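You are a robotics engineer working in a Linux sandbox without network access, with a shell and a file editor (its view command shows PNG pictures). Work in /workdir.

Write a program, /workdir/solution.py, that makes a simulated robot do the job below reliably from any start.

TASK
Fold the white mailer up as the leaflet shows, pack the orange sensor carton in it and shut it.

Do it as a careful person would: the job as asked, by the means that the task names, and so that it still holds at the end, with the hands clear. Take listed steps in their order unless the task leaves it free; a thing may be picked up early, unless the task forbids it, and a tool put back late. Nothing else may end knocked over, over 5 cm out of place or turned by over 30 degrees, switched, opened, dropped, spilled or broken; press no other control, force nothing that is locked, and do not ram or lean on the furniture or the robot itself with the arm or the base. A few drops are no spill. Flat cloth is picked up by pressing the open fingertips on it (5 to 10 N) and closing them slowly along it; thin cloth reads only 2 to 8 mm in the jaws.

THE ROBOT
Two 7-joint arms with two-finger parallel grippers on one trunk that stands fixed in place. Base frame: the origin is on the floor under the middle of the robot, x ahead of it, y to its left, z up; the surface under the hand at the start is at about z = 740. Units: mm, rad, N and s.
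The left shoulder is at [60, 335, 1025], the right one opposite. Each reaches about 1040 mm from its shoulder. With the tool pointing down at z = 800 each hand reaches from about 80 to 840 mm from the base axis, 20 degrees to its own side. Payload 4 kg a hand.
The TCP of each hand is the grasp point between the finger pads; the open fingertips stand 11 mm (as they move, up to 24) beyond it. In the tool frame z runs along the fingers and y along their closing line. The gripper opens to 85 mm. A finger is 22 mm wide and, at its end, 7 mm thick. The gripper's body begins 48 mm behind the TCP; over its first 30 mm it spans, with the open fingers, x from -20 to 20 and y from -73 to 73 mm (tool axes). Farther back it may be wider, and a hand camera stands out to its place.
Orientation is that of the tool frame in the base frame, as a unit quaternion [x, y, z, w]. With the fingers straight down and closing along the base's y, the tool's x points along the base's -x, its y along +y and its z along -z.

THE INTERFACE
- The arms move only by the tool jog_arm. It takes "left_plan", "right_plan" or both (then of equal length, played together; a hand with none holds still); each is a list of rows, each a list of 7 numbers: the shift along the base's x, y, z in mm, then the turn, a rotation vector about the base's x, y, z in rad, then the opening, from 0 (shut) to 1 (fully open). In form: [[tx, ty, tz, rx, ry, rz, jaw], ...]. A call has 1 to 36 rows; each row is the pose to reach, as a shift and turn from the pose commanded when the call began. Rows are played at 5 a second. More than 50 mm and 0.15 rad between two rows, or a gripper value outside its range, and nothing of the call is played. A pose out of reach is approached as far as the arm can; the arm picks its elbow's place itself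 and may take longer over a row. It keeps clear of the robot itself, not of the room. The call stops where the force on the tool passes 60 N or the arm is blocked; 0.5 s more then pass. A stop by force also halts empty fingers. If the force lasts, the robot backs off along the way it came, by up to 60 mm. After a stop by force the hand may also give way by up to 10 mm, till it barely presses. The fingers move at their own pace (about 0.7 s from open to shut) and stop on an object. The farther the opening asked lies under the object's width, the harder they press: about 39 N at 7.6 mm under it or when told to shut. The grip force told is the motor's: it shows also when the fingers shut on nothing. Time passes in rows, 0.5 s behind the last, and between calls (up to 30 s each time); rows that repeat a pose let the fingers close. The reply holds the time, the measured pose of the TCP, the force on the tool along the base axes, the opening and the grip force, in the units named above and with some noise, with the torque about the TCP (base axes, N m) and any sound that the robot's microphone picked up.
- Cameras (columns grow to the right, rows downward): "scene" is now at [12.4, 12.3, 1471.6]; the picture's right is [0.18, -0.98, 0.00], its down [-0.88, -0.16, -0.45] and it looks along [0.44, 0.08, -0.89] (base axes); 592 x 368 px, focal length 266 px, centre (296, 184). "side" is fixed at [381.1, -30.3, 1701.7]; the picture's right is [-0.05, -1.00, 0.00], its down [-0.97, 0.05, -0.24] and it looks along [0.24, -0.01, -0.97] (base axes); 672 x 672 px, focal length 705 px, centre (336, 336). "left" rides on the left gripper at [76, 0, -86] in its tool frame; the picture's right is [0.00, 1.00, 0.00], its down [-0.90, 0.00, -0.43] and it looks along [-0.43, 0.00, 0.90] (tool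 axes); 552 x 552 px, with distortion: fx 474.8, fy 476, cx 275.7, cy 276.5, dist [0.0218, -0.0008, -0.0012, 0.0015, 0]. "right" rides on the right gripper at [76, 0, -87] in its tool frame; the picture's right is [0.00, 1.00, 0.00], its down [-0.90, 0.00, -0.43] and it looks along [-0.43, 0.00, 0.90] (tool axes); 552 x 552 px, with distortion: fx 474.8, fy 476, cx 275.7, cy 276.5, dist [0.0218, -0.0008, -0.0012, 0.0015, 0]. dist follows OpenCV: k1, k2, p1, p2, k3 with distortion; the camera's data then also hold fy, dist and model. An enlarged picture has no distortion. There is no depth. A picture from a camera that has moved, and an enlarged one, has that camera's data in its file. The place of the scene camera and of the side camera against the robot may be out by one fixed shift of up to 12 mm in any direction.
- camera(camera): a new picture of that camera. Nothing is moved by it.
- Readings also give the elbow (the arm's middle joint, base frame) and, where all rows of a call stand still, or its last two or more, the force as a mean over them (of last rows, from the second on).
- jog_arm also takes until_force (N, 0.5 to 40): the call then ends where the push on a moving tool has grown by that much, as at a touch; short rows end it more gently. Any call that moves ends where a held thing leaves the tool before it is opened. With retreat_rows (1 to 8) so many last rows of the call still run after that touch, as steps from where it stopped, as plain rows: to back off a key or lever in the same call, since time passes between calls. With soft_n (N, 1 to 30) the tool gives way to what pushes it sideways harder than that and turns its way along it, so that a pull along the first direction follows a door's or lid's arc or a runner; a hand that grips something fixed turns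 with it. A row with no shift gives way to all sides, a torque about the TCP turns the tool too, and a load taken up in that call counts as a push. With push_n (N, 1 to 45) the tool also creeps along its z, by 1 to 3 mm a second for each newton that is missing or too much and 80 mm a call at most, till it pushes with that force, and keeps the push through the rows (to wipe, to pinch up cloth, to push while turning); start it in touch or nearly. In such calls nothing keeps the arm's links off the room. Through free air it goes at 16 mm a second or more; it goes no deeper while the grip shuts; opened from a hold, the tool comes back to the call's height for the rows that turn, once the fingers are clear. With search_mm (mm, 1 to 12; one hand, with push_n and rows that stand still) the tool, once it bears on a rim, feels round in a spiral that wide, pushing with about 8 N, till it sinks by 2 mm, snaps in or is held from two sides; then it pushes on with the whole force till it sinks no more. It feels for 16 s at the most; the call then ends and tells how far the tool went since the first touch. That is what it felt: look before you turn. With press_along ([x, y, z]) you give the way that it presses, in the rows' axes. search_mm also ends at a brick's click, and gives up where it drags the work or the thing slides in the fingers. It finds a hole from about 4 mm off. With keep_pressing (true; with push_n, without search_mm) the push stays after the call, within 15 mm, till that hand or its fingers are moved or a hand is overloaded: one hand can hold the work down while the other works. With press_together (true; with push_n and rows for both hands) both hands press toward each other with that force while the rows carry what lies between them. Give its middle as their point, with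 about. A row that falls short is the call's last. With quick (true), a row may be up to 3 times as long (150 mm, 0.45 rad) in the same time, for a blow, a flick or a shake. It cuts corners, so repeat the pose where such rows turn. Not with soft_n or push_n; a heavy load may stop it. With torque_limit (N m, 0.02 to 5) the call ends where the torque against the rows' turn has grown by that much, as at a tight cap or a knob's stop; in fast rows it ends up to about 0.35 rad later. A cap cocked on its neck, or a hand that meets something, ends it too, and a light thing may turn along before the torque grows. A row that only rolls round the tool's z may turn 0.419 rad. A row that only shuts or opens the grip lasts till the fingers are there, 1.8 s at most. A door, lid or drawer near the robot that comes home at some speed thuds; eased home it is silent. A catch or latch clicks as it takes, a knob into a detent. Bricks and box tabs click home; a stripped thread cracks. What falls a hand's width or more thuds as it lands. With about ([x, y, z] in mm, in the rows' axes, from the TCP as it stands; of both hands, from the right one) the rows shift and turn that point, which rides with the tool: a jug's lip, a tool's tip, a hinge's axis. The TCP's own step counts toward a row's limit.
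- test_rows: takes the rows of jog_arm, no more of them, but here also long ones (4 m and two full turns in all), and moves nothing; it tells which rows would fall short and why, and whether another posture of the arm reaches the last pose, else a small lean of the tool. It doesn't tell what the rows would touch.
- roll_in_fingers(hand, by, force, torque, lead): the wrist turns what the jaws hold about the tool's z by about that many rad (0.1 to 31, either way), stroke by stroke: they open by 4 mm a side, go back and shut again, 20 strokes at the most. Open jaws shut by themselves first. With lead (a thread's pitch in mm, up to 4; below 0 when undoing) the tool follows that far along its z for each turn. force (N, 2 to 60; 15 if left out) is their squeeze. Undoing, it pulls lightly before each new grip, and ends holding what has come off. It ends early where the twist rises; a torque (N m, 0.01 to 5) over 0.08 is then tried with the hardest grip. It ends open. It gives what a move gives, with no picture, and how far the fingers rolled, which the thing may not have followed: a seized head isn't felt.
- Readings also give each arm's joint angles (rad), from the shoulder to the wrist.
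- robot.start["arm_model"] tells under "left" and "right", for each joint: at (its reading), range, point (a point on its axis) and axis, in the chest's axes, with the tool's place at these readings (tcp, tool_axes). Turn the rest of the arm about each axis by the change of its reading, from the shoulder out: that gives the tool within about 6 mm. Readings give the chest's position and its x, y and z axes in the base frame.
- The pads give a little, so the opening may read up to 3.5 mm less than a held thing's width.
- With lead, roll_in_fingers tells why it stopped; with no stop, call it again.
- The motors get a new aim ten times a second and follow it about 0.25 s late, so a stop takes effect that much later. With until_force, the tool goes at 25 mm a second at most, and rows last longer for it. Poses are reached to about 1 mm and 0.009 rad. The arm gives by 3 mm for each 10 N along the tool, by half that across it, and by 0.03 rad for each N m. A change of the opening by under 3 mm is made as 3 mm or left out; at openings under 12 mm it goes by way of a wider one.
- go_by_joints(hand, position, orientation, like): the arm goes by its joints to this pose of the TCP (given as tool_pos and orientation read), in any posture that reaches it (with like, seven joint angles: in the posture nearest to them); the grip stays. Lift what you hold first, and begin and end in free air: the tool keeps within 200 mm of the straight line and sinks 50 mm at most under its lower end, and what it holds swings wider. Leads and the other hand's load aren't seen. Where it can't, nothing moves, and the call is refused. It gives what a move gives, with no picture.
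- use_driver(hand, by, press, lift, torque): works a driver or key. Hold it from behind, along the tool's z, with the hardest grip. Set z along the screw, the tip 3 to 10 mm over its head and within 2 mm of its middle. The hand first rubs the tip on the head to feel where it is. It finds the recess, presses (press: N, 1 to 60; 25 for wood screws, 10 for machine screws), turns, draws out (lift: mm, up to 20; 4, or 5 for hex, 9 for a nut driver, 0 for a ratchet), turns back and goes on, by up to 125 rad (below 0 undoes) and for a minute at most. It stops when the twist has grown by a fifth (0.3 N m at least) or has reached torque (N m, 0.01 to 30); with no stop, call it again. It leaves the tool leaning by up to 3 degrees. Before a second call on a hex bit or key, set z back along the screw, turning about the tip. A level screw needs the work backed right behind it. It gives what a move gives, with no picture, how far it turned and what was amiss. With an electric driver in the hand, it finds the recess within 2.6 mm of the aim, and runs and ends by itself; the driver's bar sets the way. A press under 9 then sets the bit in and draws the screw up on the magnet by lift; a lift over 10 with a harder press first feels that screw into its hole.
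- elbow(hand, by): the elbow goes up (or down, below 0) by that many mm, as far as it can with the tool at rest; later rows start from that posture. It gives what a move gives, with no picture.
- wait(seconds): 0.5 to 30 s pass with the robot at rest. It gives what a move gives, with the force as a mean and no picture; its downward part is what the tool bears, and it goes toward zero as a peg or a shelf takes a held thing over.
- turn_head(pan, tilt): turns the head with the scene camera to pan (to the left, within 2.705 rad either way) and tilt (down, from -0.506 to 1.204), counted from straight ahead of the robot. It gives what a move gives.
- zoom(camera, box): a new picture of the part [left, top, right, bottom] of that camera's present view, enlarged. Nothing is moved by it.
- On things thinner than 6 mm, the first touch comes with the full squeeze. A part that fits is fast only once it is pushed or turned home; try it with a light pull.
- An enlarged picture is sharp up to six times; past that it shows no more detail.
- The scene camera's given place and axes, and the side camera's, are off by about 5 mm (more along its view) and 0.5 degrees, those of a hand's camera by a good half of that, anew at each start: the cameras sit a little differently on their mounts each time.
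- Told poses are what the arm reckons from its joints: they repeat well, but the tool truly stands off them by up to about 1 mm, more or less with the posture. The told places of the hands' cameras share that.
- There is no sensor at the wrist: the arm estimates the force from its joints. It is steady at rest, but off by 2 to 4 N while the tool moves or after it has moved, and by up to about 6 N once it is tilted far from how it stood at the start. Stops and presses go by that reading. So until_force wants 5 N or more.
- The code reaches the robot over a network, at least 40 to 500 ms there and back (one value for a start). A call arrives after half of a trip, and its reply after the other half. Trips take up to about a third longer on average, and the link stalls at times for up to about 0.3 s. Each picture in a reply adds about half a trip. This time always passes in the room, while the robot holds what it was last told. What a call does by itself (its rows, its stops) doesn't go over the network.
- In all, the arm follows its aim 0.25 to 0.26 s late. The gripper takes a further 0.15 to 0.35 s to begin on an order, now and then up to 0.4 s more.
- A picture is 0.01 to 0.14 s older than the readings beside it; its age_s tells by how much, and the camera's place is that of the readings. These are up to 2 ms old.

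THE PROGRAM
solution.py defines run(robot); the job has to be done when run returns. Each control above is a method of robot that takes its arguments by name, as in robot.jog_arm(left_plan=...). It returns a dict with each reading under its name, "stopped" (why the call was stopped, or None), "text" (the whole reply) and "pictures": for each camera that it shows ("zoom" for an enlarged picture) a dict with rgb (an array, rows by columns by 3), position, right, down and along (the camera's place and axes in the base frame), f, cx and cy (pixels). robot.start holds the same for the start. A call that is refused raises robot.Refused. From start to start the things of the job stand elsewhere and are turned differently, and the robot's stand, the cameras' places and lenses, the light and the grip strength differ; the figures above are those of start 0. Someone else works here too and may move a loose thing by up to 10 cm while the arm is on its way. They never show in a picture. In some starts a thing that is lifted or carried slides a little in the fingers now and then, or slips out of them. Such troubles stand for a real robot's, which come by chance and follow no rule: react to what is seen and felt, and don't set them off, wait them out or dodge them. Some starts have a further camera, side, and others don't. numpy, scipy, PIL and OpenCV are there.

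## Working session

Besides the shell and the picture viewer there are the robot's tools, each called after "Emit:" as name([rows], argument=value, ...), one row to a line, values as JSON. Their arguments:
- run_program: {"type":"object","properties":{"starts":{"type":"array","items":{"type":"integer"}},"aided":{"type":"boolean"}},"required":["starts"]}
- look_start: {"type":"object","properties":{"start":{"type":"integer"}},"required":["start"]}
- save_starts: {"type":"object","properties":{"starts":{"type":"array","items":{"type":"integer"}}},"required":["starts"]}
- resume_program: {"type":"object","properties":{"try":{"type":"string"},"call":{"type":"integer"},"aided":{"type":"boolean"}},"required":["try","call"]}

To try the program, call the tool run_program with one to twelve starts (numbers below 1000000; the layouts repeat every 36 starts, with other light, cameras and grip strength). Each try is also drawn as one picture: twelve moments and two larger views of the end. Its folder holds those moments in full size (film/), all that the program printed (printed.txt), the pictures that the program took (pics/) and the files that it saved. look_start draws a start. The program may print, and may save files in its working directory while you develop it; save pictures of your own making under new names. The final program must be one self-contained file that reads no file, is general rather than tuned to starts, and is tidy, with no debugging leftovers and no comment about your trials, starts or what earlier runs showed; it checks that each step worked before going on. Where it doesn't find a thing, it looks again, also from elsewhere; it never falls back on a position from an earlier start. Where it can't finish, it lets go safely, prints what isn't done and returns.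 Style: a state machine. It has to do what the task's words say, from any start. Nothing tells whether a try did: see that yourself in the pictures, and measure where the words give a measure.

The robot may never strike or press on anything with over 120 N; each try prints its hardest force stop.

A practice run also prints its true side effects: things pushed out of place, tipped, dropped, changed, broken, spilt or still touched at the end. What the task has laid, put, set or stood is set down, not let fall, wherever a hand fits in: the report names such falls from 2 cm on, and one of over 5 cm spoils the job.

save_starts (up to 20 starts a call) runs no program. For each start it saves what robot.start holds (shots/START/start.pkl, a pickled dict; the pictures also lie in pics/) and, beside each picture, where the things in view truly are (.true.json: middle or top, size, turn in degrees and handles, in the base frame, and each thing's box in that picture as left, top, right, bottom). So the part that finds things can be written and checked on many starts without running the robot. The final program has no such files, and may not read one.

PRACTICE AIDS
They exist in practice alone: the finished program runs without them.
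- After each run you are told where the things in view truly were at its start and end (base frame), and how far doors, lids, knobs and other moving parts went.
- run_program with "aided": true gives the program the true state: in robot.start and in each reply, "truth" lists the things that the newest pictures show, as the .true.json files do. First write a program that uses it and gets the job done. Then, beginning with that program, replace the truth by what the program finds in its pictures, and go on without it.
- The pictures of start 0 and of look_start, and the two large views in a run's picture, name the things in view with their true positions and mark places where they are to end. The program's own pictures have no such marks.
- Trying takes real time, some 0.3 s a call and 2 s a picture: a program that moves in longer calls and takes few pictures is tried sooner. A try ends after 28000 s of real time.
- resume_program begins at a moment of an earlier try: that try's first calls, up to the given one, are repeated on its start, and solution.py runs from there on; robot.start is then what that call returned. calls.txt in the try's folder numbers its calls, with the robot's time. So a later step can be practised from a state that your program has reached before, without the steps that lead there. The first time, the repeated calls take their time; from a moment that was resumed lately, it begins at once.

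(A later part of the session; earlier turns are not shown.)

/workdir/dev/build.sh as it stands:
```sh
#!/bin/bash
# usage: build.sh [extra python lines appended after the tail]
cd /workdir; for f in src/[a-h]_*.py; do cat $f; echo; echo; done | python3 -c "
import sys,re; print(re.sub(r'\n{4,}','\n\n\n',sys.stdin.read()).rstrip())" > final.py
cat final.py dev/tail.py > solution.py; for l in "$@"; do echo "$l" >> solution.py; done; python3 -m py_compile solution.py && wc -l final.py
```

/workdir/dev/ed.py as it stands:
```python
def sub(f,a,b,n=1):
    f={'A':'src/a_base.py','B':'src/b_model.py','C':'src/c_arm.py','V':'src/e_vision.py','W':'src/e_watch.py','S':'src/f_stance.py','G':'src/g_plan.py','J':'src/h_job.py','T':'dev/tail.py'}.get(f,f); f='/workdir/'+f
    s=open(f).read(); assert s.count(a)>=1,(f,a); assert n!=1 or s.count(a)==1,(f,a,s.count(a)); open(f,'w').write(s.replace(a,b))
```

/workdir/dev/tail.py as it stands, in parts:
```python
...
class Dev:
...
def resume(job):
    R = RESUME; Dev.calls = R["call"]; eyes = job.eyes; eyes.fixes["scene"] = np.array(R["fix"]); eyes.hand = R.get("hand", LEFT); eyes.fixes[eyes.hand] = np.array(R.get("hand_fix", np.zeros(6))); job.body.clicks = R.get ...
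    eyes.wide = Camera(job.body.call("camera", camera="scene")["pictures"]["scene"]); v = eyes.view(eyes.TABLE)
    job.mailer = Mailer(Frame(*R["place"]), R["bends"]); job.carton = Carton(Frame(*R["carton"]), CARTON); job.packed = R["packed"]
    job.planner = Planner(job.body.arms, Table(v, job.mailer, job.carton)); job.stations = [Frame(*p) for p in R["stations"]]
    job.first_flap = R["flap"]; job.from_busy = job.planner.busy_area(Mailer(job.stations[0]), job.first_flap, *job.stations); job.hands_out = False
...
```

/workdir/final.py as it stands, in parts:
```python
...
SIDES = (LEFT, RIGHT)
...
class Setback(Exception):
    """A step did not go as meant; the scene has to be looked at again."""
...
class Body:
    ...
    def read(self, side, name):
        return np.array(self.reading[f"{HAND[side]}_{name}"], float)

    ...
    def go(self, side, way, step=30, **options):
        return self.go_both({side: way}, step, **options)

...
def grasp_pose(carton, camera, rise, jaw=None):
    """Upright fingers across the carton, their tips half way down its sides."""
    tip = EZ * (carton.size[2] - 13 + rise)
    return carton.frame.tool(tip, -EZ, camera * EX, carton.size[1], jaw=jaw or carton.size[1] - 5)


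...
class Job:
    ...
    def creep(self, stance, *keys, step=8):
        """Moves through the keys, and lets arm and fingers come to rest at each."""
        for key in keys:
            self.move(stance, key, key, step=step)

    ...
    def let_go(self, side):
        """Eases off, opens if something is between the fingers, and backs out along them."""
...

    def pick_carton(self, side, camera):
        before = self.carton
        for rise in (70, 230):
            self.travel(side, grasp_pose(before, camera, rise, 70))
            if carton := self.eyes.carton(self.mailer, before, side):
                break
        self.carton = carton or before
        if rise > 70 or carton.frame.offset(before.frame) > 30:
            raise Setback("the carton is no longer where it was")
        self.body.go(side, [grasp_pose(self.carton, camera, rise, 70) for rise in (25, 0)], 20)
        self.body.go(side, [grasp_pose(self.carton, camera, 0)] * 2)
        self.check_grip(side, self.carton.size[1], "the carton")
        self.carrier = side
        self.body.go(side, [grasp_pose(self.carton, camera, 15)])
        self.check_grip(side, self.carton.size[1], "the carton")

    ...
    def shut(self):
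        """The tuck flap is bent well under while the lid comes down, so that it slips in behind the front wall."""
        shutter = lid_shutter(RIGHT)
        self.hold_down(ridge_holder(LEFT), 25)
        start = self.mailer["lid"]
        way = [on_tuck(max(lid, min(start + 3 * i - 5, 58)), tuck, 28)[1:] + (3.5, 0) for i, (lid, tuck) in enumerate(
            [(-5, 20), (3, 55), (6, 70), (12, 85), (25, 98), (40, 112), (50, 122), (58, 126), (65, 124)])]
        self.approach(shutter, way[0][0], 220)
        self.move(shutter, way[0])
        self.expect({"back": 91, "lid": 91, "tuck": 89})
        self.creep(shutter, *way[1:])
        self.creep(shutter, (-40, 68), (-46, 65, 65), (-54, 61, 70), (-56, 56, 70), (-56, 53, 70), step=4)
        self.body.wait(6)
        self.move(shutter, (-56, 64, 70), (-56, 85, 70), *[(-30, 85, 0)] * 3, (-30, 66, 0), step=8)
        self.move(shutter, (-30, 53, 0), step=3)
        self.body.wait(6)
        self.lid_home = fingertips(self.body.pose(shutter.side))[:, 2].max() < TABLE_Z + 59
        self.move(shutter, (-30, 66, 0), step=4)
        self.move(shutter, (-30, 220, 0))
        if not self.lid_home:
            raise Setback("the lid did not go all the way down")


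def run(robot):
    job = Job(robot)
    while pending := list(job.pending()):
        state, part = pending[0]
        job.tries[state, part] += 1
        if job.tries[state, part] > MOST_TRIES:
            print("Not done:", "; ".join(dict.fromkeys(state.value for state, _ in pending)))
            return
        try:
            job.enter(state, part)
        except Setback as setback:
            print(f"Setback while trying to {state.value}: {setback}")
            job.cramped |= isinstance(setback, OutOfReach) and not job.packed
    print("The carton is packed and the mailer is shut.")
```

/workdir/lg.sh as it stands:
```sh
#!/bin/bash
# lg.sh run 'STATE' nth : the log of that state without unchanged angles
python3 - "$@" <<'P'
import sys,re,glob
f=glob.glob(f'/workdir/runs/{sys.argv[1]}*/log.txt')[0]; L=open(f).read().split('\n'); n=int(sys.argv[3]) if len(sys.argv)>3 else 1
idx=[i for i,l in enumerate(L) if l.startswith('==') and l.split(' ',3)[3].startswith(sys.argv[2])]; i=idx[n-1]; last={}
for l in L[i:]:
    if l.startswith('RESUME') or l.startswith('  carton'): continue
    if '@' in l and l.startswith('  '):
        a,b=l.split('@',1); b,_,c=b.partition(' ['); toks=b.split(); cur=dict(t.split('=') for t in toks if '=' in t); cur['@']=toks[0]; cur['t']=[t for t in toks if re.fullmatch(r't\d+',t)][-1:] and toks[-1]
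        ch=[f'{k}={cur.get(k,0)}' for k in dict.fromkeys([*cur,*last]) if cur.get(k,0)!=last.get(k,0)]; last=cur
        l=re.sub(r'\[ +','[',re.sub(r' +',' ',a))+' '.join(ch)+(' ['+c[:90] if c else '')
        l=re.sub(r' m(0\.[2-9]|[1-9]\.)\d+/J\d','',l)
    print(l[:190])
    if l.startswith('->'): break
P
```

```bash
cd /workdir && for s in 118 126; do ./lg.sh 057_start$s SHUT 1 | sed -n '9,28p' | sed -E 's/ L\([^)]*\)//' | cut -c1-120; echo; done; for f in data/log_05[0-6]_*; do python3 - $f <<'P'
import sys,re
L=open(sys.argv[1]).read().split('\n')
idx=[i for i,l in enumerate(L) if l.startswith('==') and l.endswith('SHUT')]
if idx:
    out=[]
    for l in L[idx[0]:idx[0]+28]:
        m=re.search(r'R\((\S+) (\S+) (\S+)\|(\S+)\) +r\[ *(\S+) +(\S+) +(\S+)\].*?li=(\d+) tu=(\d+)',l)
        if m and 40<int(m[8]) and int(m[7])<115: out.append(f"{m[8]}/{m[9]}/{m[3]}")
    print(sys.argv[1][9:-4],len(idx),' '.join(out[:11]))
P
done
```

```text
 387 884 R(2 -0 0|61.5) r[0 59 172] li=4
 388 885 R(2 -0 1|61.5) r[0 49 164] li=7 tu=66
 389 887 R(1 0 4|62.1) r[0 36 154] ba=91 li=12 tu=78
 390 888 R(-1 0 4|62.1) r[0 16 134] li=26 tu=92
 391 890 R(-2 -0 4|62.1) r[0 2 109] li=42 tu=107
 392 891 R(-4 0 4|62.3) r[0 -2 91] ba=90 li=53 tu=116
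 393 893 R(-2 1 4|62.3) r[0 -4 79] li=50 Ri=87 @=434,-43,-91.0
 394 894 R(-3 -1 16|64.7) r[0 -4 75] li=52
 395 895 R(1 -1 10|63.2) r[-1 -7 73] ba=91 li=56 Rr=92
 396 897 R(2 -1 9|65.5) r[-1 -11 70] li=63 tu=108
 397 898 R(4 0 5|71.3) r[-1 -16 64] li=75 tu=101
 398 900 R(4 1 5|71.3) r[-1 -17 60] li=83 tu=96
 399 901 R(3 1 4|71.3) r[0 -19 56] fr=89 li=91 tu=89
 400 907 R(3 1 5|71.3) 
 401 910 R(1 0 -0|0.0) r[1 -31 66] @=434,-44,-91.0
 402 912 R(-1 -1 4|0.0) r[0 -30 54] tu=88
 403 919 R(-0 -1 4|0.0) li=92
 404 920 R(-0 -1 -0|0.0) r[0 -31 66] 
 405 922 R(-0 1 -2|0.0) r[0 -30 221] 
== 405 922 WITHDRAW

 391 867 R(-1 -4 1|62.0) r[0 60 172] li=4 tu=51
 392 868 R(-1 -4 4|62.0) r[1 50 165] ba=91 li=7 tu=63
 393 869 R(-3 -4 4|62.0) r[1 36 153] li=13 tu=78
 394 871 R(-3 -5 7|62.3) r[1 17 134] li=26 tu=92
 395 873 R(-6 -3 5|62.9) r[1 2 109] li=44 tu=107
 396 874 R(-4 -3 5|62.9) r[0 -2 91] ba=90 li=52 tu=114
 397 875 R(-4 -0 5|62.9) r[0 -4 79] li=50 tu=116
 398 877 R(-6 -6 17|64.8) r[0 -4 75] li=53
 399 878 R(-2 -5 11|63.5) r[0 -6 73] ba=91 li=55
 400 880 R(0 -2 10|67.3) r[0 -10 70] li=61 tu=110
 401 881 R(5 -3 8|71.6) r[0 -14 65] li=72 tu=103
 402 882 R(2 -3 8|71.6) r[0 -17 61] li=82 tu=97
 403 883 R(1 -3 6|71.3) r[0 -18 56] fr=89 li=91 tu=89
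 404 890 R(1 -3 6|71.3) 
 405 893 R(-0 -1 0|0.0) r[1 -30 66] 
 406 894 R(-2 -2 3|0.0) r[0 -30 54] tu=88
 407 901 R(-2 -2 3|0.0) @=439,-57,-91.0
 408 902 R(-2 -2 -1|0.0) r[0 -30 67] 
 409 904 R(-2 -1 1|0.0) r[1 -30 221] @=439,-58,-90.0
== 409 904 WITHDRAW

053_0 1 43/110/7 56/116/6 66/116/6 72/111/8 70/111/4 70/105/7 77/100/6 85/94/7 91/88/7 91/88/-0
053_14 1 44/106/6 55/116/5 65/116/5 71/111/8 70/111/4 69/108/6 77/100/6 85/94/5 91/88/7 91/88/2
053_25 1 42/107/6 54/115/4 64/116/4 66/116/8 65/114/5 65/108/8 75/101/6 84/95/6 91/88/6 91/88/2
054_38 1 44/108/6 56/116/4 55/116/3 57/116/12 58/116/10 66/106/8 77/100/4 84/95/8 91/88/6 91/88/1
054_39 1 43/108/7 56/116/8 64/116/5 71/111/9 70/111/6 70/103/6 78/100/8 85/94/9 92/88/8 92/88/-0
054_41 1 42/106/4 55/116/5 64/116/5 71/111/5 70/108/2 69/103/3 75/101/4 84/95/6 91/89/6 91/89/-3
054_42 1 42/105/3 54/112/3 63/115/2 70/112/4 68/110/3 68/108/5 74/102/3 83/96/4 90/89/3 90/89/-2
054_49 1 41/108/4 54/116/4 63/116/4 70/112/5 68/108/1 68/107/1 68/103/5 74/101/4 83/96/5 85/94/7 86/94/-1
054_55 1 42/106/3 54/115/2 63/116/2 70/112/4 69/110/-0 68/104/4 74/102/3 84/95/4 88/92/5 88/92/-1
054_58 1 43/110/7 56/116/6 66/116/3 73/111/5 71/111/2 70/110/6 77/100/5 84/95/5 91/88/6 91/88/-2
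054_69 1 42/108/4 54/115/5 63/116/4 70/112/4 69/109/3 69/102/7 75/101/6 83/96/6 88/92/8 88/92/-0
054_70 1 43/103/4 56/111/4 64/114/4 71/111/5 70/108/3 69/106/6 75/101/3 83/96/4 90/89/3 90/89/-0
055_101 1 41/103/4 53/110/3 62/112/3 68/112/5 68/107/1 68/104/6 74/101/5 82/96/5 88/91/4 88/91/1 91/89/4
055_107 1 44/107/5 57/115/6 66/116/4 74/113/12 71/110/4 70/103/6 78/100/7 83/96/8 88/91/8 89/91/2 91/88/5
055_73 2 41/105/5 54/113/6 62/116/5 69/112/5 68/109/2 68/104/6 73/102/6 82/97/6 88/92/7 88/92/1 91/89/4
055_76 1 43/106/5 55/112/5 63/116/3 66/116/8 64/113/5 65/107/8 75/101/6 83/96/5 91/89/3 91/89/0 91/88/2
055_81 1 44/107/5 44/116/4 52/116/4 56/116/10 55/116/9 59/113/7 72/102/4 84/96/5 91/88/5 91/88/0 91/88/4
055_84 1 42/106/5 55/112/4 63/116/2 70/112/6 69/109/2 69/103/4 75/101/5 83/96/6 88/91/7 89/91/-0 91/88/4
055_87 1 44/108/8 56/116/7 66/116/7 72/111/10 71/110/5 71/104/8 76/101/7 84/95/9 90/90/9 90/90/3 91/88/7
055_88 1 41/106/5 54/116/4 63/116/4 67/114/6 66/113/2 66/111/7 74/102/5 82/96/6 88/91/7 88/91/1 92/88/4
055_91 1 43/109/7 56/116/7 65/116/5 72/111/8 71/110/5 70/102/5 77/100/5 87/93/5 92/88/5 92/88/0 92/88/2
055_93 1 43/106/6 48/114/4 48/116/4 52/116/16 56/115/9 64/108/10 74/102/7 83/96/7 91/88/6 91/88/2 91/88/1
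056_115 1 42/106/5 50/115/3 49/116/4 53/116/11 54/116/6 61/113/8 74/101/5 84/96/6 88/92/6 88/92/1 91/88/1
056_116 1 41/106/6 54/115/6 63/116/5 70/112/6 69/109/3 67/104/5 70/103/8 81/97/7 87/92/8 87/92/2 91/89/4
056_125 1 42/108/6 55/116/4 64/116/5 71/112/7 70/112/4 68/108/8 77/100/5 84/96/5 91/89/6 91/89/3 91/88/4
056_128 1 43/107/6 56/114/4 64/116/4 69/113/5 68/111/1 68/109/6 76/101/3 83/96/6 91/88/5 91/88/0 91/88/3
056_135 1 43/108/6 42/116/6 50/116/6 54/116/15 56/116/14 63/114/11 75/101/9 84/95/10 91/88/8 91/88/4 91/88/4
056_136 1 42/106/6 54/112/6 63/116/5 70/112/7 69/110/4 68/103/7 74/101/6 84/95/5 91/88/4 91/88/1 91/88/3
```

```bash
cd /workdir && sed -n '392,397p' runs/057_start138/calls.txt | cut -c1-160; cat dev/ed.py; ls dev
```

```text
392 1004.6 s camera
393 1014.6 s jog_arm
394 1015.1 s zoom
395 1025.1 s jog_arm
396 1025.5 s zoom
397 1027.7 s jog_arm
def sub(f,a,b,n=1):
    f={'A':'src/a_base.py','B':'src/b_model.py','C':'src/c_arm.py','V':'src/e_vision.py','W':'src/e_watch.py','S':'src/f_stance.py','G':'src/g_plan.py','J':'src/h_job.py','T':'dev/tail.py'}.get(f,f); f='/workdir/'+f
    s=open(f).read(); assert s.count(a)>=1,(f,a); assert n!=1 or s.count(a)==1,(f,a,s.count(a)); open(f,'w').write(s.replace(a,b))
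build.sh
coll.py
dry2.py
e1.py
e2.py
e3.py
e4.py
e5.py
ed.py
ev1.py
fake.py
kin.py
lib.py
mk.sh
model.py
off.py
ops.py
ops_049.py
tail.py
```

```bash
cd /workdir && python3 - <<'P'
exec(open('dev/ed.py').read())
sub('J','self.creep(shutter, (-40, 68), (-46, 65, 65), (-54, 61, 70), (-56, 56, 70), (-56, 53, 70), step=4)',
 'self.creep(shutter, (-41, 66), (-44, 63), (-47, 61), (-54, 59, 70), (-56, 56, 70), (-56, 53, 70), step=4)')
sub('J','''        self.body.go(side, [grasp_pose(self.carton, camera, rise, 70) for rise in (25, 0)], 20)
''','''        self.body.go(side, [grasp_pose(self.carton, camera, 25, 70)], 20)
        if not self.body.go(side, [grasp_pose(self.carton, camera, 0, 70)], 5, until_force=10):
            raise Setback("the fingers came down on something")
''')
sub('T','''    R = RESUME; Dev.calls''','''    R = min(RESUME, key=lambda r: abs(r["clock"] - job.body.reading["clock"])); Dev.calls''')
P
cat > dev/res.py <<'P'
# res.py run_start:STATE[:n] ... -> prints RESUME=[...] ; the calls go to stderr
import sys,re
out=[]
for a in sys.argv[1:]:
    run,state,*n=a.split(':'); n=int(n[0]) if n else 1
    L=open(f'/workdir/runs/{run}/log.txt').read().split('\n')
    i=[i for i,l in enumerate(L) if l.startswith('==') and l.split(' ',3)[3].startswith(state)][n-1]
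    R=eval(L[i-1][7:]); R['clock']=float(L[i].split()[2]); out.append(R); print(run,R['call'],R['clock'],file=sys.stderr)
print('RESUME='+repr(out))
P
dev/build.sh "$(python3 dev/res.py 057_start138:SHUT 057_start118:SHUT 057_start126:SHUT 057_start131:SHUT)"
```

```text
1907 final.py057_start138 394 1015.0
057_start118 379 863.0
057_start126 383 847.0
057_start131 379 911.0
```

Emit:
resume_program(try="runs/057_start138", call=394, aided=true)

```text
start 138: the program ran to its end; ended at 1103 s after 35 calls; force stops 0; side effects: none; picture: runs/058_start138/film.png
truly, at the start (base frame, mm): white mailer middle [552.0, -113.0, 741.0], turned -141.0 degrees; orange sensor carton middle [562.0, 132.0, 754.0], turned 100.0 degrees; white mailer inside top [555.0, -116.0, 743.0], turned -141.0 degrees; white mailer right back ear middle [518.0, -241.0, 741.0], turned to 0.0 degrees (shut 90.0, open 0.0); white mailer right inner wall middle [415.0, -225.0, 741.0], turned to -0.0 degrees (shut 90.0, open 0.0); white mailer right wall top middle [438.0, -206.0, 741.0], turned to -0.0 degrees (shut 90.0, open 0.0); white mailer right outer wall middle [462.0, -187.0, 741.0], turned to -0.0 degrees (shut 90.0, open 0.0); white mailer right lid wing middle [576.0, -296.0, 741.0], turned to 0.0 degrees (shut 90.0, open 0.0); white mailer right front ear middle [420.0, -121.0, 741.0], turned to -0.0 degrees (shut 90.0, open 0.0); white mailer back wall middle [602.0, -175.0, 741.0], turned to -0.0 degrees (shut 90.0, open 0.0); white mailer left front ear middle [586.0, 15.0, 741.0], turned to -0.0 degrees (shut 90.0, open 0.0); white mailer front wall middle [503.0, -52.0, 741.0], turned to 0.0 degrees (shut 90.0, open 0.0); white mailer lid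 middle [651.0, -235.0, 741.0], turned to -0.0 degrees (shut 90.0, open 0.0); white mailer tuck flap middle [698.0, -292.0, 741.0], turned to -0.0 degrees (shut 90.0, open 0.0); white mailer left outer wall middle [642.0, -40.0, 741.0], turned to -0.0 degrees (shut 90.0, open 0.0); white mailer left wall top middle [666.0, -21.0, 741.0], turned to -0.0 degrees (shut 90.0, open 0.0)
truly, at the end (base frame, mm): white mailer middle [442.0, -44.0, 741.0], turned -88.0 degrees; orange sensor carton middle [440.0, -38.0, 757.0], turned -88.0 degrees; white mailer inside top [446.0, -44.0, 743.0], turned -88.0 degrees; white mailer right wall top middle [445.0, -130.0, 796.0], turned to 92.0 degrees (shut 90.0, open 0.0); white mailer right outer wall middle [445.0, -133.0, 769.0], turned to 89.5 degrees (shut 90.0, open 0.0); white mailer right front ear middle [416.0, -131.0, 768.0], turned to 89.4 degrees (shut 90.0, open 0.0); white mailer right inner wall middle [445.0, -126.0, 770.0], turned to 87.3 degrees (shut 90.0, open 0.0); white mailer right back ear middle [474.0, -129.0, 767.0], turned to 89.4 degrees (shut 90.0, open 0.0); white mailer right lid wing middle [446.0, -117.0, 775.0], turned to 103.2 degrees (shut 90.0, open 0.0); white mailer lid middle [443.0, -44.0, 794.0], turned to 91.5 degrees (shut 90.0, open 0.0); white mailer left wall top middle [439.0, 41.0, 796.0], turned to 91.9 degrees (shut 90.0, open 0.0); white mailer front wall middle [390.0, -46.0, 769.0], turned to 89.3 degrees (shut 90.0, open 0.0); white mailer tuck flap middle [393.0, -46.0, 768.0], turned to 88.0 degrees (shut 90.0, open 0.0); white mailer left outer wall middle [439.0, 44.0, 769.0], turned to 89.5 degrees (shut 90.0, open 0.0)
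truly, parts that move: white mailer right back ear turns from 90 (shut) to 0 (open) degrees: 0 at the start, -39.4 to 172 on the way, 89.4 at the end; white mailer right inner wall turns from 90 (shut) to 0 (open) degrees: -0 at the start, -0 to 110.3 on the way, 87.3 at the end; white mailer right wall top turns from 90 (shut) to 0 (open) degrees: -0 at the start, -2.4 to 97.4 on the way, 92 at the end; white mailer right outer wall turns from 90 (shut) to 0 (open) degrees: -0 at the start, -0 to 90.6 on the way, 89.5 at the end; white mailer right lid wing turns from 90 (shut) to 0 (open) degrees: 0 at the start, 0 to 172 on the way, 103.2 at the end; white mailer right front ear turns from 90 (shut) to 0 (open) degrees: -0 at the start, -54.4 to 172 on the way, 89.4 at the end; white mailer back wall turns from 90 (shut) to 0 (open) degrees: -0 at the start, -0.1 to 151.1 on the way, 91.1 at the end; white mailer left front ear turns from 90 (shut) to 0 (open) degrees: -0 at the start, -54.4 to 172 on the way, 89.4 at the end
The carton is packed and the mailer is shut.
t=1102 SHUT {} @442,-44,-88.0 fr=89 ba=91 li=92 tu=88 Lfe=89 Lbe=89 Lo=90 Lr=92 Li=87 Lw=103 Rfe=89 Rbe=89 Ro=90 Rr=92 Ri=87 Rw=103
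```

Emit:
resume_program(try="runs/057_start126", call=383, aided=true)

```text
start 126: the program ran to its end; ended at 921 s after 35 calls; force stops 0; side effects: none; picture: runs/059_start126/film.png
truly, at the start (base frame, mm): white mailer middle [586.0, -159.0, 741.0], turned 43.0 degrees; orange sensor carton middle [481.0, 122.0, 754.0], turned 68.0 degrees; white mailer inside top [583.0, -156.0, 743.0], turned 43.0 degrees; white mailer left front ear middle [561.0, -289.0, 741.0], turned to -0.0 degrees (shut 90.0, open 0.0); white mailer left inner wall middle [457.0, -280.0, 741.0], turned to -0.0 degrees (shut 90.0, open 0.0); white mailer left wall top middle [479.0, -259.0, 741.0], turned to -0.0 degrees (shut 90.0, open 0.0); white mailer left outer wall middle [502.0, -238.0, 741.0], turned to -0.0 degrees (shut 90.0, open 0.0); white mailer front wall middle [640.0, -216.0, 741.0], turned to 0.0 degrees (shut 90.0, open 0.0); white mailer left back ear middle [455.0, -176.0, 741.0], turned to 0.0 degrees (shut 90.0, open 0.0); white mailer tuck flap middle [429.0, 9.0, 741.0], turned to -0.0 degrees (shut 90.0, open 0.0); white mailer right lid wing middle [549.0, 22.0, 741.0], turned to 0.0 degrees (shut 90.0, open 0.0); white mailer lid middle [479.0, -45.0, 741.0], turned to -0.0 degrees (shut 90.0, open 0.0); white mailer back wall middle [532.0, -101.0, 741.0], turned to -0.0 degrees (shut 90.0, open 0.0); white mailer right back ear middle [611.0, -29.0, 741.0], turned to 0.0 degrees (shut 90.0, open 0.0); white mailer left lid wing middle [408.0, -111.0, 741.0], turned to 0.0 degrees (shut 90.0, open 0.0); white mailer right front ear middle [718.0, -142.0, 741.0], turned to -0.0 degrees (shut 90.0, open 0.0)
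truly, at the end (base frame, mm): white mailer middle [439.0, -58.0, 741.0], turned -90.0 degrees; orange sensor carton middle [439.0, -48.0, 757.0], turned 89.0 degrees; white mailer inside top [443.0, -58.0, 743.0], turned -90.0 degrees; white mailer right wall top middle [438.0, -143.0, 796.0], turned to 91.9 degrees (shut 90.0, open 0.0); white mailer right outer wall middle [438.0, -146.0, 769.0], turned to 89.5 degrees (shut 90.0, open 0.0); white mailer right front ear middle [409.0, -143.0, 768.0], turned to 89.4 degrees (shut 90.0, open 0.0); white mailer right inner wall middle [438.0, -139.0, 770.0], turned to 87.4 degrees (shut 90.0, open 0.0); white mailer right back ear middle [467.0, -143.0, 767.0], turned to 89.4 degrees (shut 90.0, open 0.0); white mailer right lid wing middle [439.0, -130.0, 775.0], turned to 103.0 degrees (shut 90.0, open 0.0); white mailer lid middle [439.0, -58.0, 794.0], turned to 91.4 degrees (shut 90.0, open 0.0); white mailer front wall middle [387.0, -57.0, 769.0], turned to 89.2 degrees (shut 90.0, open 0.0); white mailer tuck flap middle [390.0, -57.0, 768.0], turned to 88.2 degrees (shut 90.0, open 0.0); white mailer back wall middle [490.0, -58.0, 769.0], turned to 91.2 degrees (shut 90.0, open 0.0); white mailer left wall top middle [439.0, 28.0, 796.0], turned to 92.2 degrees (shut 90.0, open 0.0)
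truly, parts that move: white mailer left front ear turns from 90 (shut) to 0 (open) degrees: -0 at the start, -49.2 to 172 on the way, 89.4 at the end; white mailer left inner wall turns from 90 (shut) to 0 (open) degrees: -0 at the start, -0 to 110.6 on the way, 87.1 at the end; white mailer left wall top turns from 90 (shut) to 0 (open) degrees: -0 at the start, -2.6 to 94.4 on the way, 92.2 at the end; white mailer left outer wall turns from 90 (shut) to 0 (open) degrees: -0 at the start, -0.1 to 90.5 on the way, 89.5 at the end; white mailer front wall turns from 90 (shut) to 0 (open) degrees: 0 at the start, 0 to 153.9 on the way, 89.2 at the end; white mailer left back ear turns from 90 (shut) to 0 (open) degrees: 0 at the start, -35.7 to 172 on the way, 89.4 at the end; white mailer tuck flap turns from 90 (shut) to 0 (open) degrees: -0 at the start, -51 to 116.5 on the way, 88.2 at the end; white mailer right lid wing turns from 90 (shut) to 0 (open) degrees: 0 at the start, 0 to 172 on the way, 103 at the end
The carton is packed and the mailer is shut.
t=921 SHUT {} @439,-58,-90.0 fr=89 ba=91 li=91 tu=88 Lfe=89 Lbe=89 Lo=90 Lr=92 Li=87 Lw=103 Rfe=89 Rbe=89 Ro=90 Rr=92 Ri=87 Rw=103
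```

```bash
cd /workdir && for r in 058_start138 059_start126; do ./lg.sh $r SHUT 1 | sed -n '9,36p' | sed -E 's/ L\([^)]*\)//' | cut -c1-150; echo; done; ./lg.sh 057_start132 "PACK" 1 | tail -8; sed -n '376,384p;438,450p' data/log_057_132.txt | cut -c1-220; grep -h "hand share" data/log_057_* | cut -c1-150
```

```text
 404 1035 R(2 0 2|62.5) r[0 59 173] li=3 tu=53
 405 1038 R(2 0 3|62.5) r[0 50 165] ba=91 li=6 tu=66
 406 1039 R(1 1 4|62.5) r[0 37 153] li=12 tu=81
 407 1041 R(1 -0 4|62.5) r[0 17 134] li=25 tu=94 @=442,-44,-88.0
 408 1043 R(-3 -1 4|63.1) r[0 2 108] li=42 tu=106
 409 1045 R(-4 -2 4|63.1) r[0 -3 91] ba=90 li=54 tu=114
 410 1047 R(-2 -1 2|63.1) r[0 -4 78] li=57 tu=116
 411 1049 R(-2 -4 10|64.0) r[0 -5 73] li=58
 412 1051 R(3 -2 9|63.6) r[0 -8 71] ba=91 li=60 tu=115
 413 1052 R(4 -3 10|63.6) r[0 -9 69] li=64 tu=114
 414 1054 R(7 -1 9|64.0) r[0 -10 67] li=67 tu=113
 415 1055 R(5 -0 5|71.3) r[0 -16 62] li=78 tu=99
 416 1057 R(4 -0 5|71.3) r[-1 -17 59] li=84 tu=96
 417 1058 R(3 -0 6|71.3) r[-1 -18 58] fr=89 li=87 tu=92
 418 1065 R(3 -1 6|71.3) 
 419 1068 R(1 -1 0|0.0) r[0 -30 66] 
 420 1070 R(1 -1 2|0.0) r[0 -30 54] li=92 tu=88
 421 1077 R(1 -1 2|0.0) 
 422 1079 R(0 -0 0|0.0) r[0 -30 66] 
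 423 1081 R(-0 -1 -1|0.0) r[0 -30 221] 
== 423 1081 WITHDRAW
 424 1083 R(1 -1 -1|0.0) l[-109 -5 91] Lfe=89 Lbe=89 ['stopped in row 4 (left hand): the held thing left the tool; the commanded pose is now the
 425 1084 R(1 -1 -1|0.0) l[-124 -4 144] 
 426 1088 R(-0 -1 1|29.9) l[-445 -6 276] r[355 -34 277] 
== 426 1088 INSPECT
 427 1093 R(0 -2 -0|85.1) r[170 -6 239] 
  mailer err -1.0,-0.4,-0.1 {tu:(67,88)} hand share 0.64,0.78,0.77 views 1 cpu 4.2
->  SHUT @442,-43,-88.1 fr=91 ba=90 li=94 tu=67 Lfe=90 Lbe=90 Lo=90 Lr=92 Li=87 Lw=102 Rfe=90 Rbe=90 Ro=90 Rr=92 Ri=87 Rw=102 packed

 393 864 R(-2 -3 3|62.0) r[-1 59 172] li=4 tu=51
 394 865 R(-1 -3 3|62.0) r[-1 49 164] li=8 tu=65
 395 867 R(0 -4 4|62.0) r[-1 36 153] ba=91 li=13 tu=78
 396 868 R(-2 -2 6|62.3) r[-1 16 133] li=27 tu=93
 397 870 R(-7 -4 6|63.2) r[-1 1 109] li=43 tu=105
 398 871 R(-7 -2 7|63.2) r[-1 -3 91] ba=90 li=54 tu=114
 399 872 R(-5 -1 3|62.9) r[-1 -4 78] li=50 tu=116
 400 874 R(-5 -2 15|65.1) r[-1 -4 74] li=53
 401 876 R(-1 -2 12|63.5) r[-1 -8 71] ba=91 li=59 tu=115
 402 877 R(1 -3 11|63.9) r[-1 -9 69] li=64 tu=114
 403 878 R(5 -2 9|64.5) r[-1 -11 67] li=68 tu=112
 404 879 R(1 -2 5|71.6) r[-1 -16 62] li=79 tu=99
 405 880 R(0 -3 8|71.6) r[-1 -19 59] fr=89 li=86 tu=93
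 406 881 R(-0 -3 8|71.6) r[-1 -19 56] li=91 tu=88
 407 888 R(-1 -3 8|71.6) 
 408 891 R(-2 -4 1|0.0) r[-1 -31 65] 
 409 892 R(-2 -2 2|0.0) r[-1 -30 54] @=438,-58,-90.0
 410 899 R(-2 -3 2|0.0) @=439,-58,-91.0
 411 901 R(-2 -3 1|0.0) r[0 -30 66] 
 412 902 R(-2 -2 -0|0.0) r[-1 -30 221] 
== 412 902 WITHDRAW
 413 904 R(-1 -2 2|0.0) l[-112 -5 95] Lfe=89 Lbe=89 @=439,-58,-90.0 ['stopped in row 4 (left hand): the held thing left the tool; the commanded pose i
 414 905 R(-1 -2 2|0.0) l[-126 -4 144] 
 415 909 R(-3 -2 2|30.1) l[-456 -23 275] r[344 -14 276] 
== 415 909 INSPECT
 416 912 R(-2 -3 2|85.2) r[170 2 239] 
  mailer err -2.7,-0.5,-0.6 {tu:(70,88)} hand share 0.60,0.71,0.73 views 1 cpu 4.6
->  SHUT @438,-55,-90.6 fr=90 ba=90 li=92 tu=70 Lfe=90 Lbe=90 Lo=90 Lr=92 Li=87 Lw=102 Rfe=90 Rbe=90 Ro=90 Rr=92 Ri=87 Rw=102 packed

 357 862 L(-0 -1 0|50.4) R(1 -2 22|3.2) l[-10 -50 115] ba=89 li=-2
== 357 862 WITHDRAW
 358 864 L(-0 -1 0|50.4) R(2 1 1|28.1) r[94 -53 120] fr=90
 359 868 L(0 1 1|30.4) R(-1 -0 1|31.3) l[-382 4 276] r[418 -23 276] 
== 359 868 INSPECT
  mailer err 0.1,1.3,0.3 {Lfe:(73,89),Rfe:(76,89)} share 0.70,0.71,0.70 views 4 cpu 25.8
  CARTON [430.5  27.7] 91 42.0 q 0.87 [428.0, 29.0, 757.0] -88.0
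->  PACK @430,20,-87.7 fr=89 ba=89 tu=-12 Lfe=90 Lbe=90 Lo=90 Lr=92 Li=87 Rfe=90 Rbe=90 Ro=90 Rr=92 Ri=87 packed
  330 784 L(-1 1 -0|0.0) R(-0 -2 1|28.1)  r[ 74 -53 116] m0.50/J4 @426,19,-89.0 fr=90 ba=89 li=7 tu=-5 Lfe=89 Lbe=90 Lo=90 Lr=93 Li=86 Rfe=89 Rbe=89 Ro=90 Rr=93 Ri=86 t0 
  331 789 L(0 0 1|29.9) R(-0 -0 0|30.8)  l[-264   -9  248] m0.70/J4 r[280 -29 212] m0.55/J4 @426,19,-89.0 fr=90 ba=89 li=7 tu=-5 Lfe=89 Lbe=89 Lo=90 Lr=93 Li=86 Rfe=89 Rbe=89 Ro=90 Rr=93 Ri=86 t0 
  332 793 L(-0 1 -1|29.9) R(0 -0 0|30.8)  l[-382    3  277] m0.75/J6 r[418 -16 277] m0.74/J6 @426,19,-89.0 fr=90 ba=89 li=7 tu=-5 Lfe=89 Lbe=89 Lo=90 Lr=93 Li=86 Rfe=89 Rbe=89 Ro=90 Rr=93 Ri=86 t0 
== 332 793 INSPECT
  mailer FAILED [0.67, 0.67, 0.68, 0.67, 0.65, 0.66, 0.66, 0.67, 0.64, 0.63, 0.66, 0.66]
SETBACK the mailer is not to be made out
== 336 793 INSPECT
  337 820 L(0 0 1|84.9) R(1 -1 0|30.8)  l[-170    5  254] m0.83/J4 @426,19,-89.0 fr=90 ba=89 li=7 tu=-5 Lfe=89 Lbe=89 Lo=90 Lr=93 Li=86 Rfe=89 Rbe=89 Ro=90 Rr=93 Ri=86 t0 
  mailer err 0.9,0.3,0.8 {} hand share 0.74,0.74,0.74 views 1 cpu 1.3
== 385 951 INSPECT
  386 955 L(0 2 0|84.9) R(-0 1 1|29.9)  l[-170    6  238] m0.80/J4 @432,19,-88.0 fr=90 ba=90 tu=52 Lfe=89 Lbe=89 Lo=90 Lr=93 Li=86 Lw=104 Rfe=89 Rbe=89 Ro=90 Rr=93 Ri=86 Rw=103 t0 
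  mailer err 1.2,0.8,0.1 {Rw:(130,103)} hand share 0.57,0.72,0.73 views 1 cpu 5.5
  388 965 L(0 -2 -1|29.7) R(0 1 1|29.9)  l[-380    5  277] m0.76/J6 r[419 -28 276] m0.75/J6 @432,19,-88.0 fr=90 ba=90 tu=52 Lfe=89 Lbe=89 Lo=90 Lr=93 Li=86 Lw=104 Rfe=89 Rbe=89 Ro=90 Rr=93 Ri=86 Rw=103 t0 
  mailer FAILED [0.6, 0.59, 0.61, 0.6, 0.6, 0.62, 0.59, 0.59, 0.62, 0.56, 0.61, 0.63]
SETBACK the mailer is not to be made out
== 392 965 INSPECT
  393 1001 L(0 1 0|85.1) R(0 0 1|29.9)  l[-170    6  253] m0.83/J4 @432,19,-88.0 fr=90 ba=90 tu=52 Lfe=89 Lbe=89 Lo=90 Lr=93 Li=86 Lw=104 Rfe=89 Rbe=89 Ro=90 Rr=93 Ri=86 Rw=103 t0 
  mailer err 1.3,1.3,0.0 {Rw:(126,103)} hand share 0.54,0.73,0.73 views 1 cpu 5.7
->  BEND_FLAPS @433,18,-88.0 fr=89 ba=89 tu=51 Lfe=90 Lbe=90 Lo=90 Lr=92 Li=87 Lw=103 Rfe=90 Rbe=90 Ro=90 Rr=92 Ri=87 Rw=126 packed
== 394 1001 WITHDRAW
  395 1011 L(-1 2 2|29.9) R(-1 0 1|29.9)  l[-383    1  277] m0.76/J6 r[417 -29 277] m0.75/J6 @432,19,-88.0 fr=90 ba=90 tu=52 Lfe=89 Lbe=89 Lo=90 Lr=93 Li=86 Lw=104 Rfe=89 Rbe=89 Ro=90 Rr=93 Ri=86 Rw=103 t0 
RESUME {'call': 395, 'fix': [-3.11739, -0.32732, -9.73653, 0.00243, 0.00049, 0.00278], 'hand': -1, 'hand_fix': [-4.26439, -1.20603, 3.1729, 0.00228, 0.00075, 0.00141], 'clicks': 2, 'place': [433.3683, 17.7935, -1.5351], 
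  mailer err -0.9,-0.2,0.4 {} hand share 0.97,0.97 views 1 cpu 5.7
  mailer err -0.8,-0.2,-0.0 {Lr:(10,1)} hand share 0.91,0.90 views 1 cpu 1.5
  mailer err -1.5,0.1,0.1 {} hand share 0.86,0.69 views 1 cpu 2.9
  mailer err 0.1,-0.5,0.0 {} hand share 0.66,0.70,0.70 views 1 cpu 4.1
  mailer err -0.0,-0.5,-0.3 {} hand share 0.96,0.95 views 1 cpu 5.4
  mailer err -0.3,-0.9,0.4 {} hand share 0.90,0.90 views 1 cpu 1.4
  mailer err -0.6,-0.3,-0.0 {} hand share 0.60,0.68,0.67 views 1 cpu 5.6
  mailer err -2.1,-0.5,-0.1 {tu:(66,88)} hand share 0.64,0.72,0.73 views 1 cpu 4.1
  mailer err 0.7,-1.4,-0.1 {} hand share 0.94,0.94 views 1 cpu 5.3
  mailer err 0.9,-0.6,-0.7 {} hand share 0.96,0.95 views 1 cpu 1.4
  mailer err -0.4,-1.3,0.2 {} hand share 0.71,0.84,0.85 views 1 cpu 5.4
  mailer err -1.1,-1.6,0.1 {tu:(65,88)} hand share 0.65,0.77,0.80 views 1 cpu 4.2
  mailer err -0.5,-0.5,0.3 {} hand share 0.94,0.94 views 1 cpu 5.8
  mailer err -0.4,-0.8,0.3 {} hand share 0.91,0.91 views 1 cpu 1.3
  mailer err -1.8,-0.7,0.1 {} hand share 0.75,0.82,0.83 views 1 cpu 4.9
  mailer err -0.9,-0.2,0.0 {tu:(67,88)} hand share 0.67,0.81,0.83 views 1 cpu 3.9
  mailer err -0.6,0.2,0.1 {} hand share 0.96,0.95 views 1 cpu 5.6
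  mailer err -0.5,0.3,-0.1 {} hand share 0.94,0.93 views 1 cpu 1.4
  mailer err -0.7,-0.3,-0.5 {} hand share 0.56,0.65,0.65 views 1 cpu 5.2
  mailer err -0.5,-0.4,-0.6 {tu:(66,88)} hand share 0.46,0.70,0.66 views 1 cpu 4.3
  mailer err -2.3,-0.3,0.0 {} hand share 0.93,0.93 views 1 cpu 5.5
  mailer err -2.6,0.2,0.5 {Lo:(47,88)} hand share 0.90,0.89 views 1 cpu 1.4
  mailer err -2.0,0.7,0.2 {} hand share 0.57,0.72,0.73 views 1 cpu 5.7
  mailer err -4.8,0.7,0.3 {tu:(66,88)} hand share 0.53,0.79,0.75 views 1 cpu 4.1
  mailer err 0.9,0.4,0.3 {Rfe:(-7,-24)} hand share 0.91,0.91 views 1 cpu 5.3
  mailer err -0.7,0.8,0.7 {Lo:(59,48),Li:(2,24)} hand share 0.74,0.70,0.78 views 1 cpu 2.8
  mailer err 0.9,0.3,0.8 {} hand share 0.74,0.74,0.74 views 1 cpu 1.3
  mailer err 1.2,0.8,0.1 {Rw:(130,103)} hand share 0.57,0.72,0.73 views 1 cpu 5.5
  mailer err 1.3,1.3,0.0 {Rw:(126,103)} hand share 0.54,0.73,0.73 views 1 cpu 5.7
  mailer err 0.5,2.0,0.0 {tu:(66,88),Rw:(126,103)} hand share 0.57,0.60,0.61 views 1 cpu 4.0
  mailer err 0.2,0.4,0.0 {} hand share 0.95,0.95 views 1 cpu 5.3
  mailer err 0.6,-0.3,0.3 {} hand share 0.92,0.92 views 1 cpu 1.4
  mailer err 0.1,0.4,0.3 {} hand share 0.63,0.73,0.73 views 1 cpu 5.2
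  mailer err -0.6,-0.1,0.1 {tu:(70,88)} hand share 0.61,0.71,0.76 views 1 cpu 4.0
  mailer err 0.4,0.2,-0.0 {} hand share 0.94,0.94 views 1 cpu 5.8
  mailer err 1.7,0.5,0.4 {Lr:(9,1)} hand share 0.88,0.88 views 1 cpu 1.4
  mailer err -0.5,-0.2,-0.1 {} hand share 0.53,0.61,0.62 views 1 cpu 5.3
  mailer err -1.7,-0.2,-0.2 {tu:(67,88)} hand share 0.66,0.71,0.65 views 1 cpu 4.0
  mailer err -0.1,-0.4,-0.1 {} hand share 0.92,0.92 views 1 cpu 5.8
  mailer err -0.4,-0.7,0.0 {} hand share 0.96,0.94 views 1 cpu 1.4
  mailer err -0.5,-0.7,0.1 {} hand share 0.69,0.77,0.75 views 1 cpu 5.6
  mailer err -1.6,-0.4,0.3 {tu:(70,88)} hand share 0.87,0.80 views 1 cpu 2.2
  mailer err -1.4,-0.1,0.1 {} hand share 0.94,0.94 views 1 cpu 5.6
  mailer err -0.3,0.4,0.1 {Lr:(11,1)} hand share 0.95,0.93 views 1 cpu 1.4
  mailer err -1.2,-0.4,-0.6 {} hand share 0.72,0.82,0.82 views 1 cpu 5.6
  mailer err -1.1,0.1,-0.6 {tu:(67,88)} hand share 0.80,0.82,0.81 views 1 cpu 4.1
  mailer err -1.5,0.2,-0.2 {} hand share 0.96,0.97 views 1 cpu 5.6
  mailer err -0.7,0.3,0.3 {} hand share 0.92,0.92 views 1 cpu 1.4
  mailer err -1.7,-0.2,0.2 {} hand share 0.73,0.84,0.84 views 1 cpu 5.2
  mailer err -2.4,-0.4,0.3 {tu:(69,88)} hand share 0.84,0.80,0.80 views 1 cpu 4.1
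```

```bash
cd /workdir && grep -n -B6 -A8 "Lo:(47,88)" data/log_057_* | cut -c1-250 | grep -v RESUME
```

```text
data/log_057_131.txt-285-== 247 605 WITHDRAW
data/log_057_131.txt-286-  248 607 L(0 -1 2|44.0) R(-1 -1 2|0.0)  r[ 33 -28  86] m0.45/J4 @422,-20,-91.0 fr=86 ba=88 li=7 tu=-3 Lfe=91 Lbe=91 Lo=88 Li=26 Rfe=92 Rbe=91 Ro=49 Ri=26 t0 
data/log_057_131.txt-287-  249 612 L(-1 -1 1|30.0) R(-2 -0 2|30.0)  l[-395   -7  263] m0.75/J4 r[353   0 260] m0.77/J4 @422,-20,-91.0 fr=86 ba=88 li=7 tu=-3 Lfe=91 Lbe=91 Lo=88 Li=26 Rfe=92 Rbe=91 Ro=49 Ri=26 t0 
data/log_057_131.txt-288-  250 614 L(1 -2 1|30.0) R(0 0 1|30.0)  l[-418   -6  276] m0.76/J6 r[381   2 277] m0.70/J6 @422,-20,-91.0 fr=86 ba=88 li=7 tu=-3 Lfe=91 Lbe=91 Lo=88 Li=26 Rfe=92 Rbe=91 Ro=49 Ri=26 t0 
data/log_057_131.txt-289-== 250 614 INSPECT
data/log_057_131.txt-290-  251 618 L(0 -2 2|30.0) R(-0 -1 1|85.3)  r[170   2 239] m0.80/J4 @422,-20,-91.0 fr=86 ba=88 li=7 tu=-3 Lfe=91 Lbe=91 Lo=88 Li=26 Rfe=92 Rbe=91 Ro=49 Ri=26 t0 
data/log_057_131.txt:291:  mailer err -2.6,0.2,0.5 {Lo:(47,88)} hand share 0.90,0.89 views 1 cpu 1.4
data/log_057_131.txt-292-  253 624 L(-0 -1 2|30.0) R(0 -0 1|30.0)  l[-419   -7  277] m0.74/J6 r[381   1 276] m0.71/J6 @422,-20,-91.0 fr=86 ba=88 li=7 tu=-3 Lfe=91 Lbe=91 Lo=88 Li=26 Rfe=92 Rbe=91 Ro=49 Ri=26 t0 
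data/log_057_131.txt-293-  mailer err -2.4,1.3,0.4 {Lo:(46,88)} share 0.93,0.93 views 1 cpu 1.5
data/log_057_131.txt-294-->  RAISE_SIDE -1 @423,-18,-90.6 fr=85 ba=89 li=5 tu=-2 Lfe=91 Lbe=91 Lo=46 Lr=2 Li=27 Rfe=92 Rbe=91 Ro=48 Ri=26 
data/log_057_131.txt-296-== 255 624 LOCK_SIDE 1
data/log_057_131.txt-297-  256 631 L(-1 -0 0|30.0) R(-0 -0 2|30.4)  l[-55 -52 110] m0.52/J4 @422,-20,-91.0 fr=86 ba=88 li=7 tu=-3 Lfe=91 Lbe=91 Lo=47 Li=26 Rfe=92 Rbe=91 Ro=49 Ri=26 t0 
data/log_057_131.txt-298-  glance err -2.4,1.3,0.4 {} share 0.91 views 1 cpu 0.1
data/log_057_131.txt-299-  258 634 L(-2 -2 2|2.8) R(-0 -0 2|30.4)  l[-56 -51  33] m0.45/J4 @424,-19,-90.0 fr=90 ba=87 li=7 tu=-3 Lfe=91 Lbe=91 Lo=47 Li=26 Rfe=92 Rbe=91 Ro=48 Ri=26 t0 
```

```bash
cd /workdir && python3 - <<'P'
exec(open('dev/ed.py').read())
sub('J','''    def pick_carton(self, side, camera):''','''    def give_up(self):
        """The hands are clear by now, unless that is what failed."""
        for side in filter(self.gripping, SIDES):
            with suppress(Setback):
                self.let_go(side)

    def pick_carton(self, side, camera):''')
sub('J','''            print("Not done:",''','''            job.give_up()
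            print("Not done:",''')
P
dev/build.sh && cp final.py solution.py && cp final.py data/final_060.py
```

```text
1914 final.py
```

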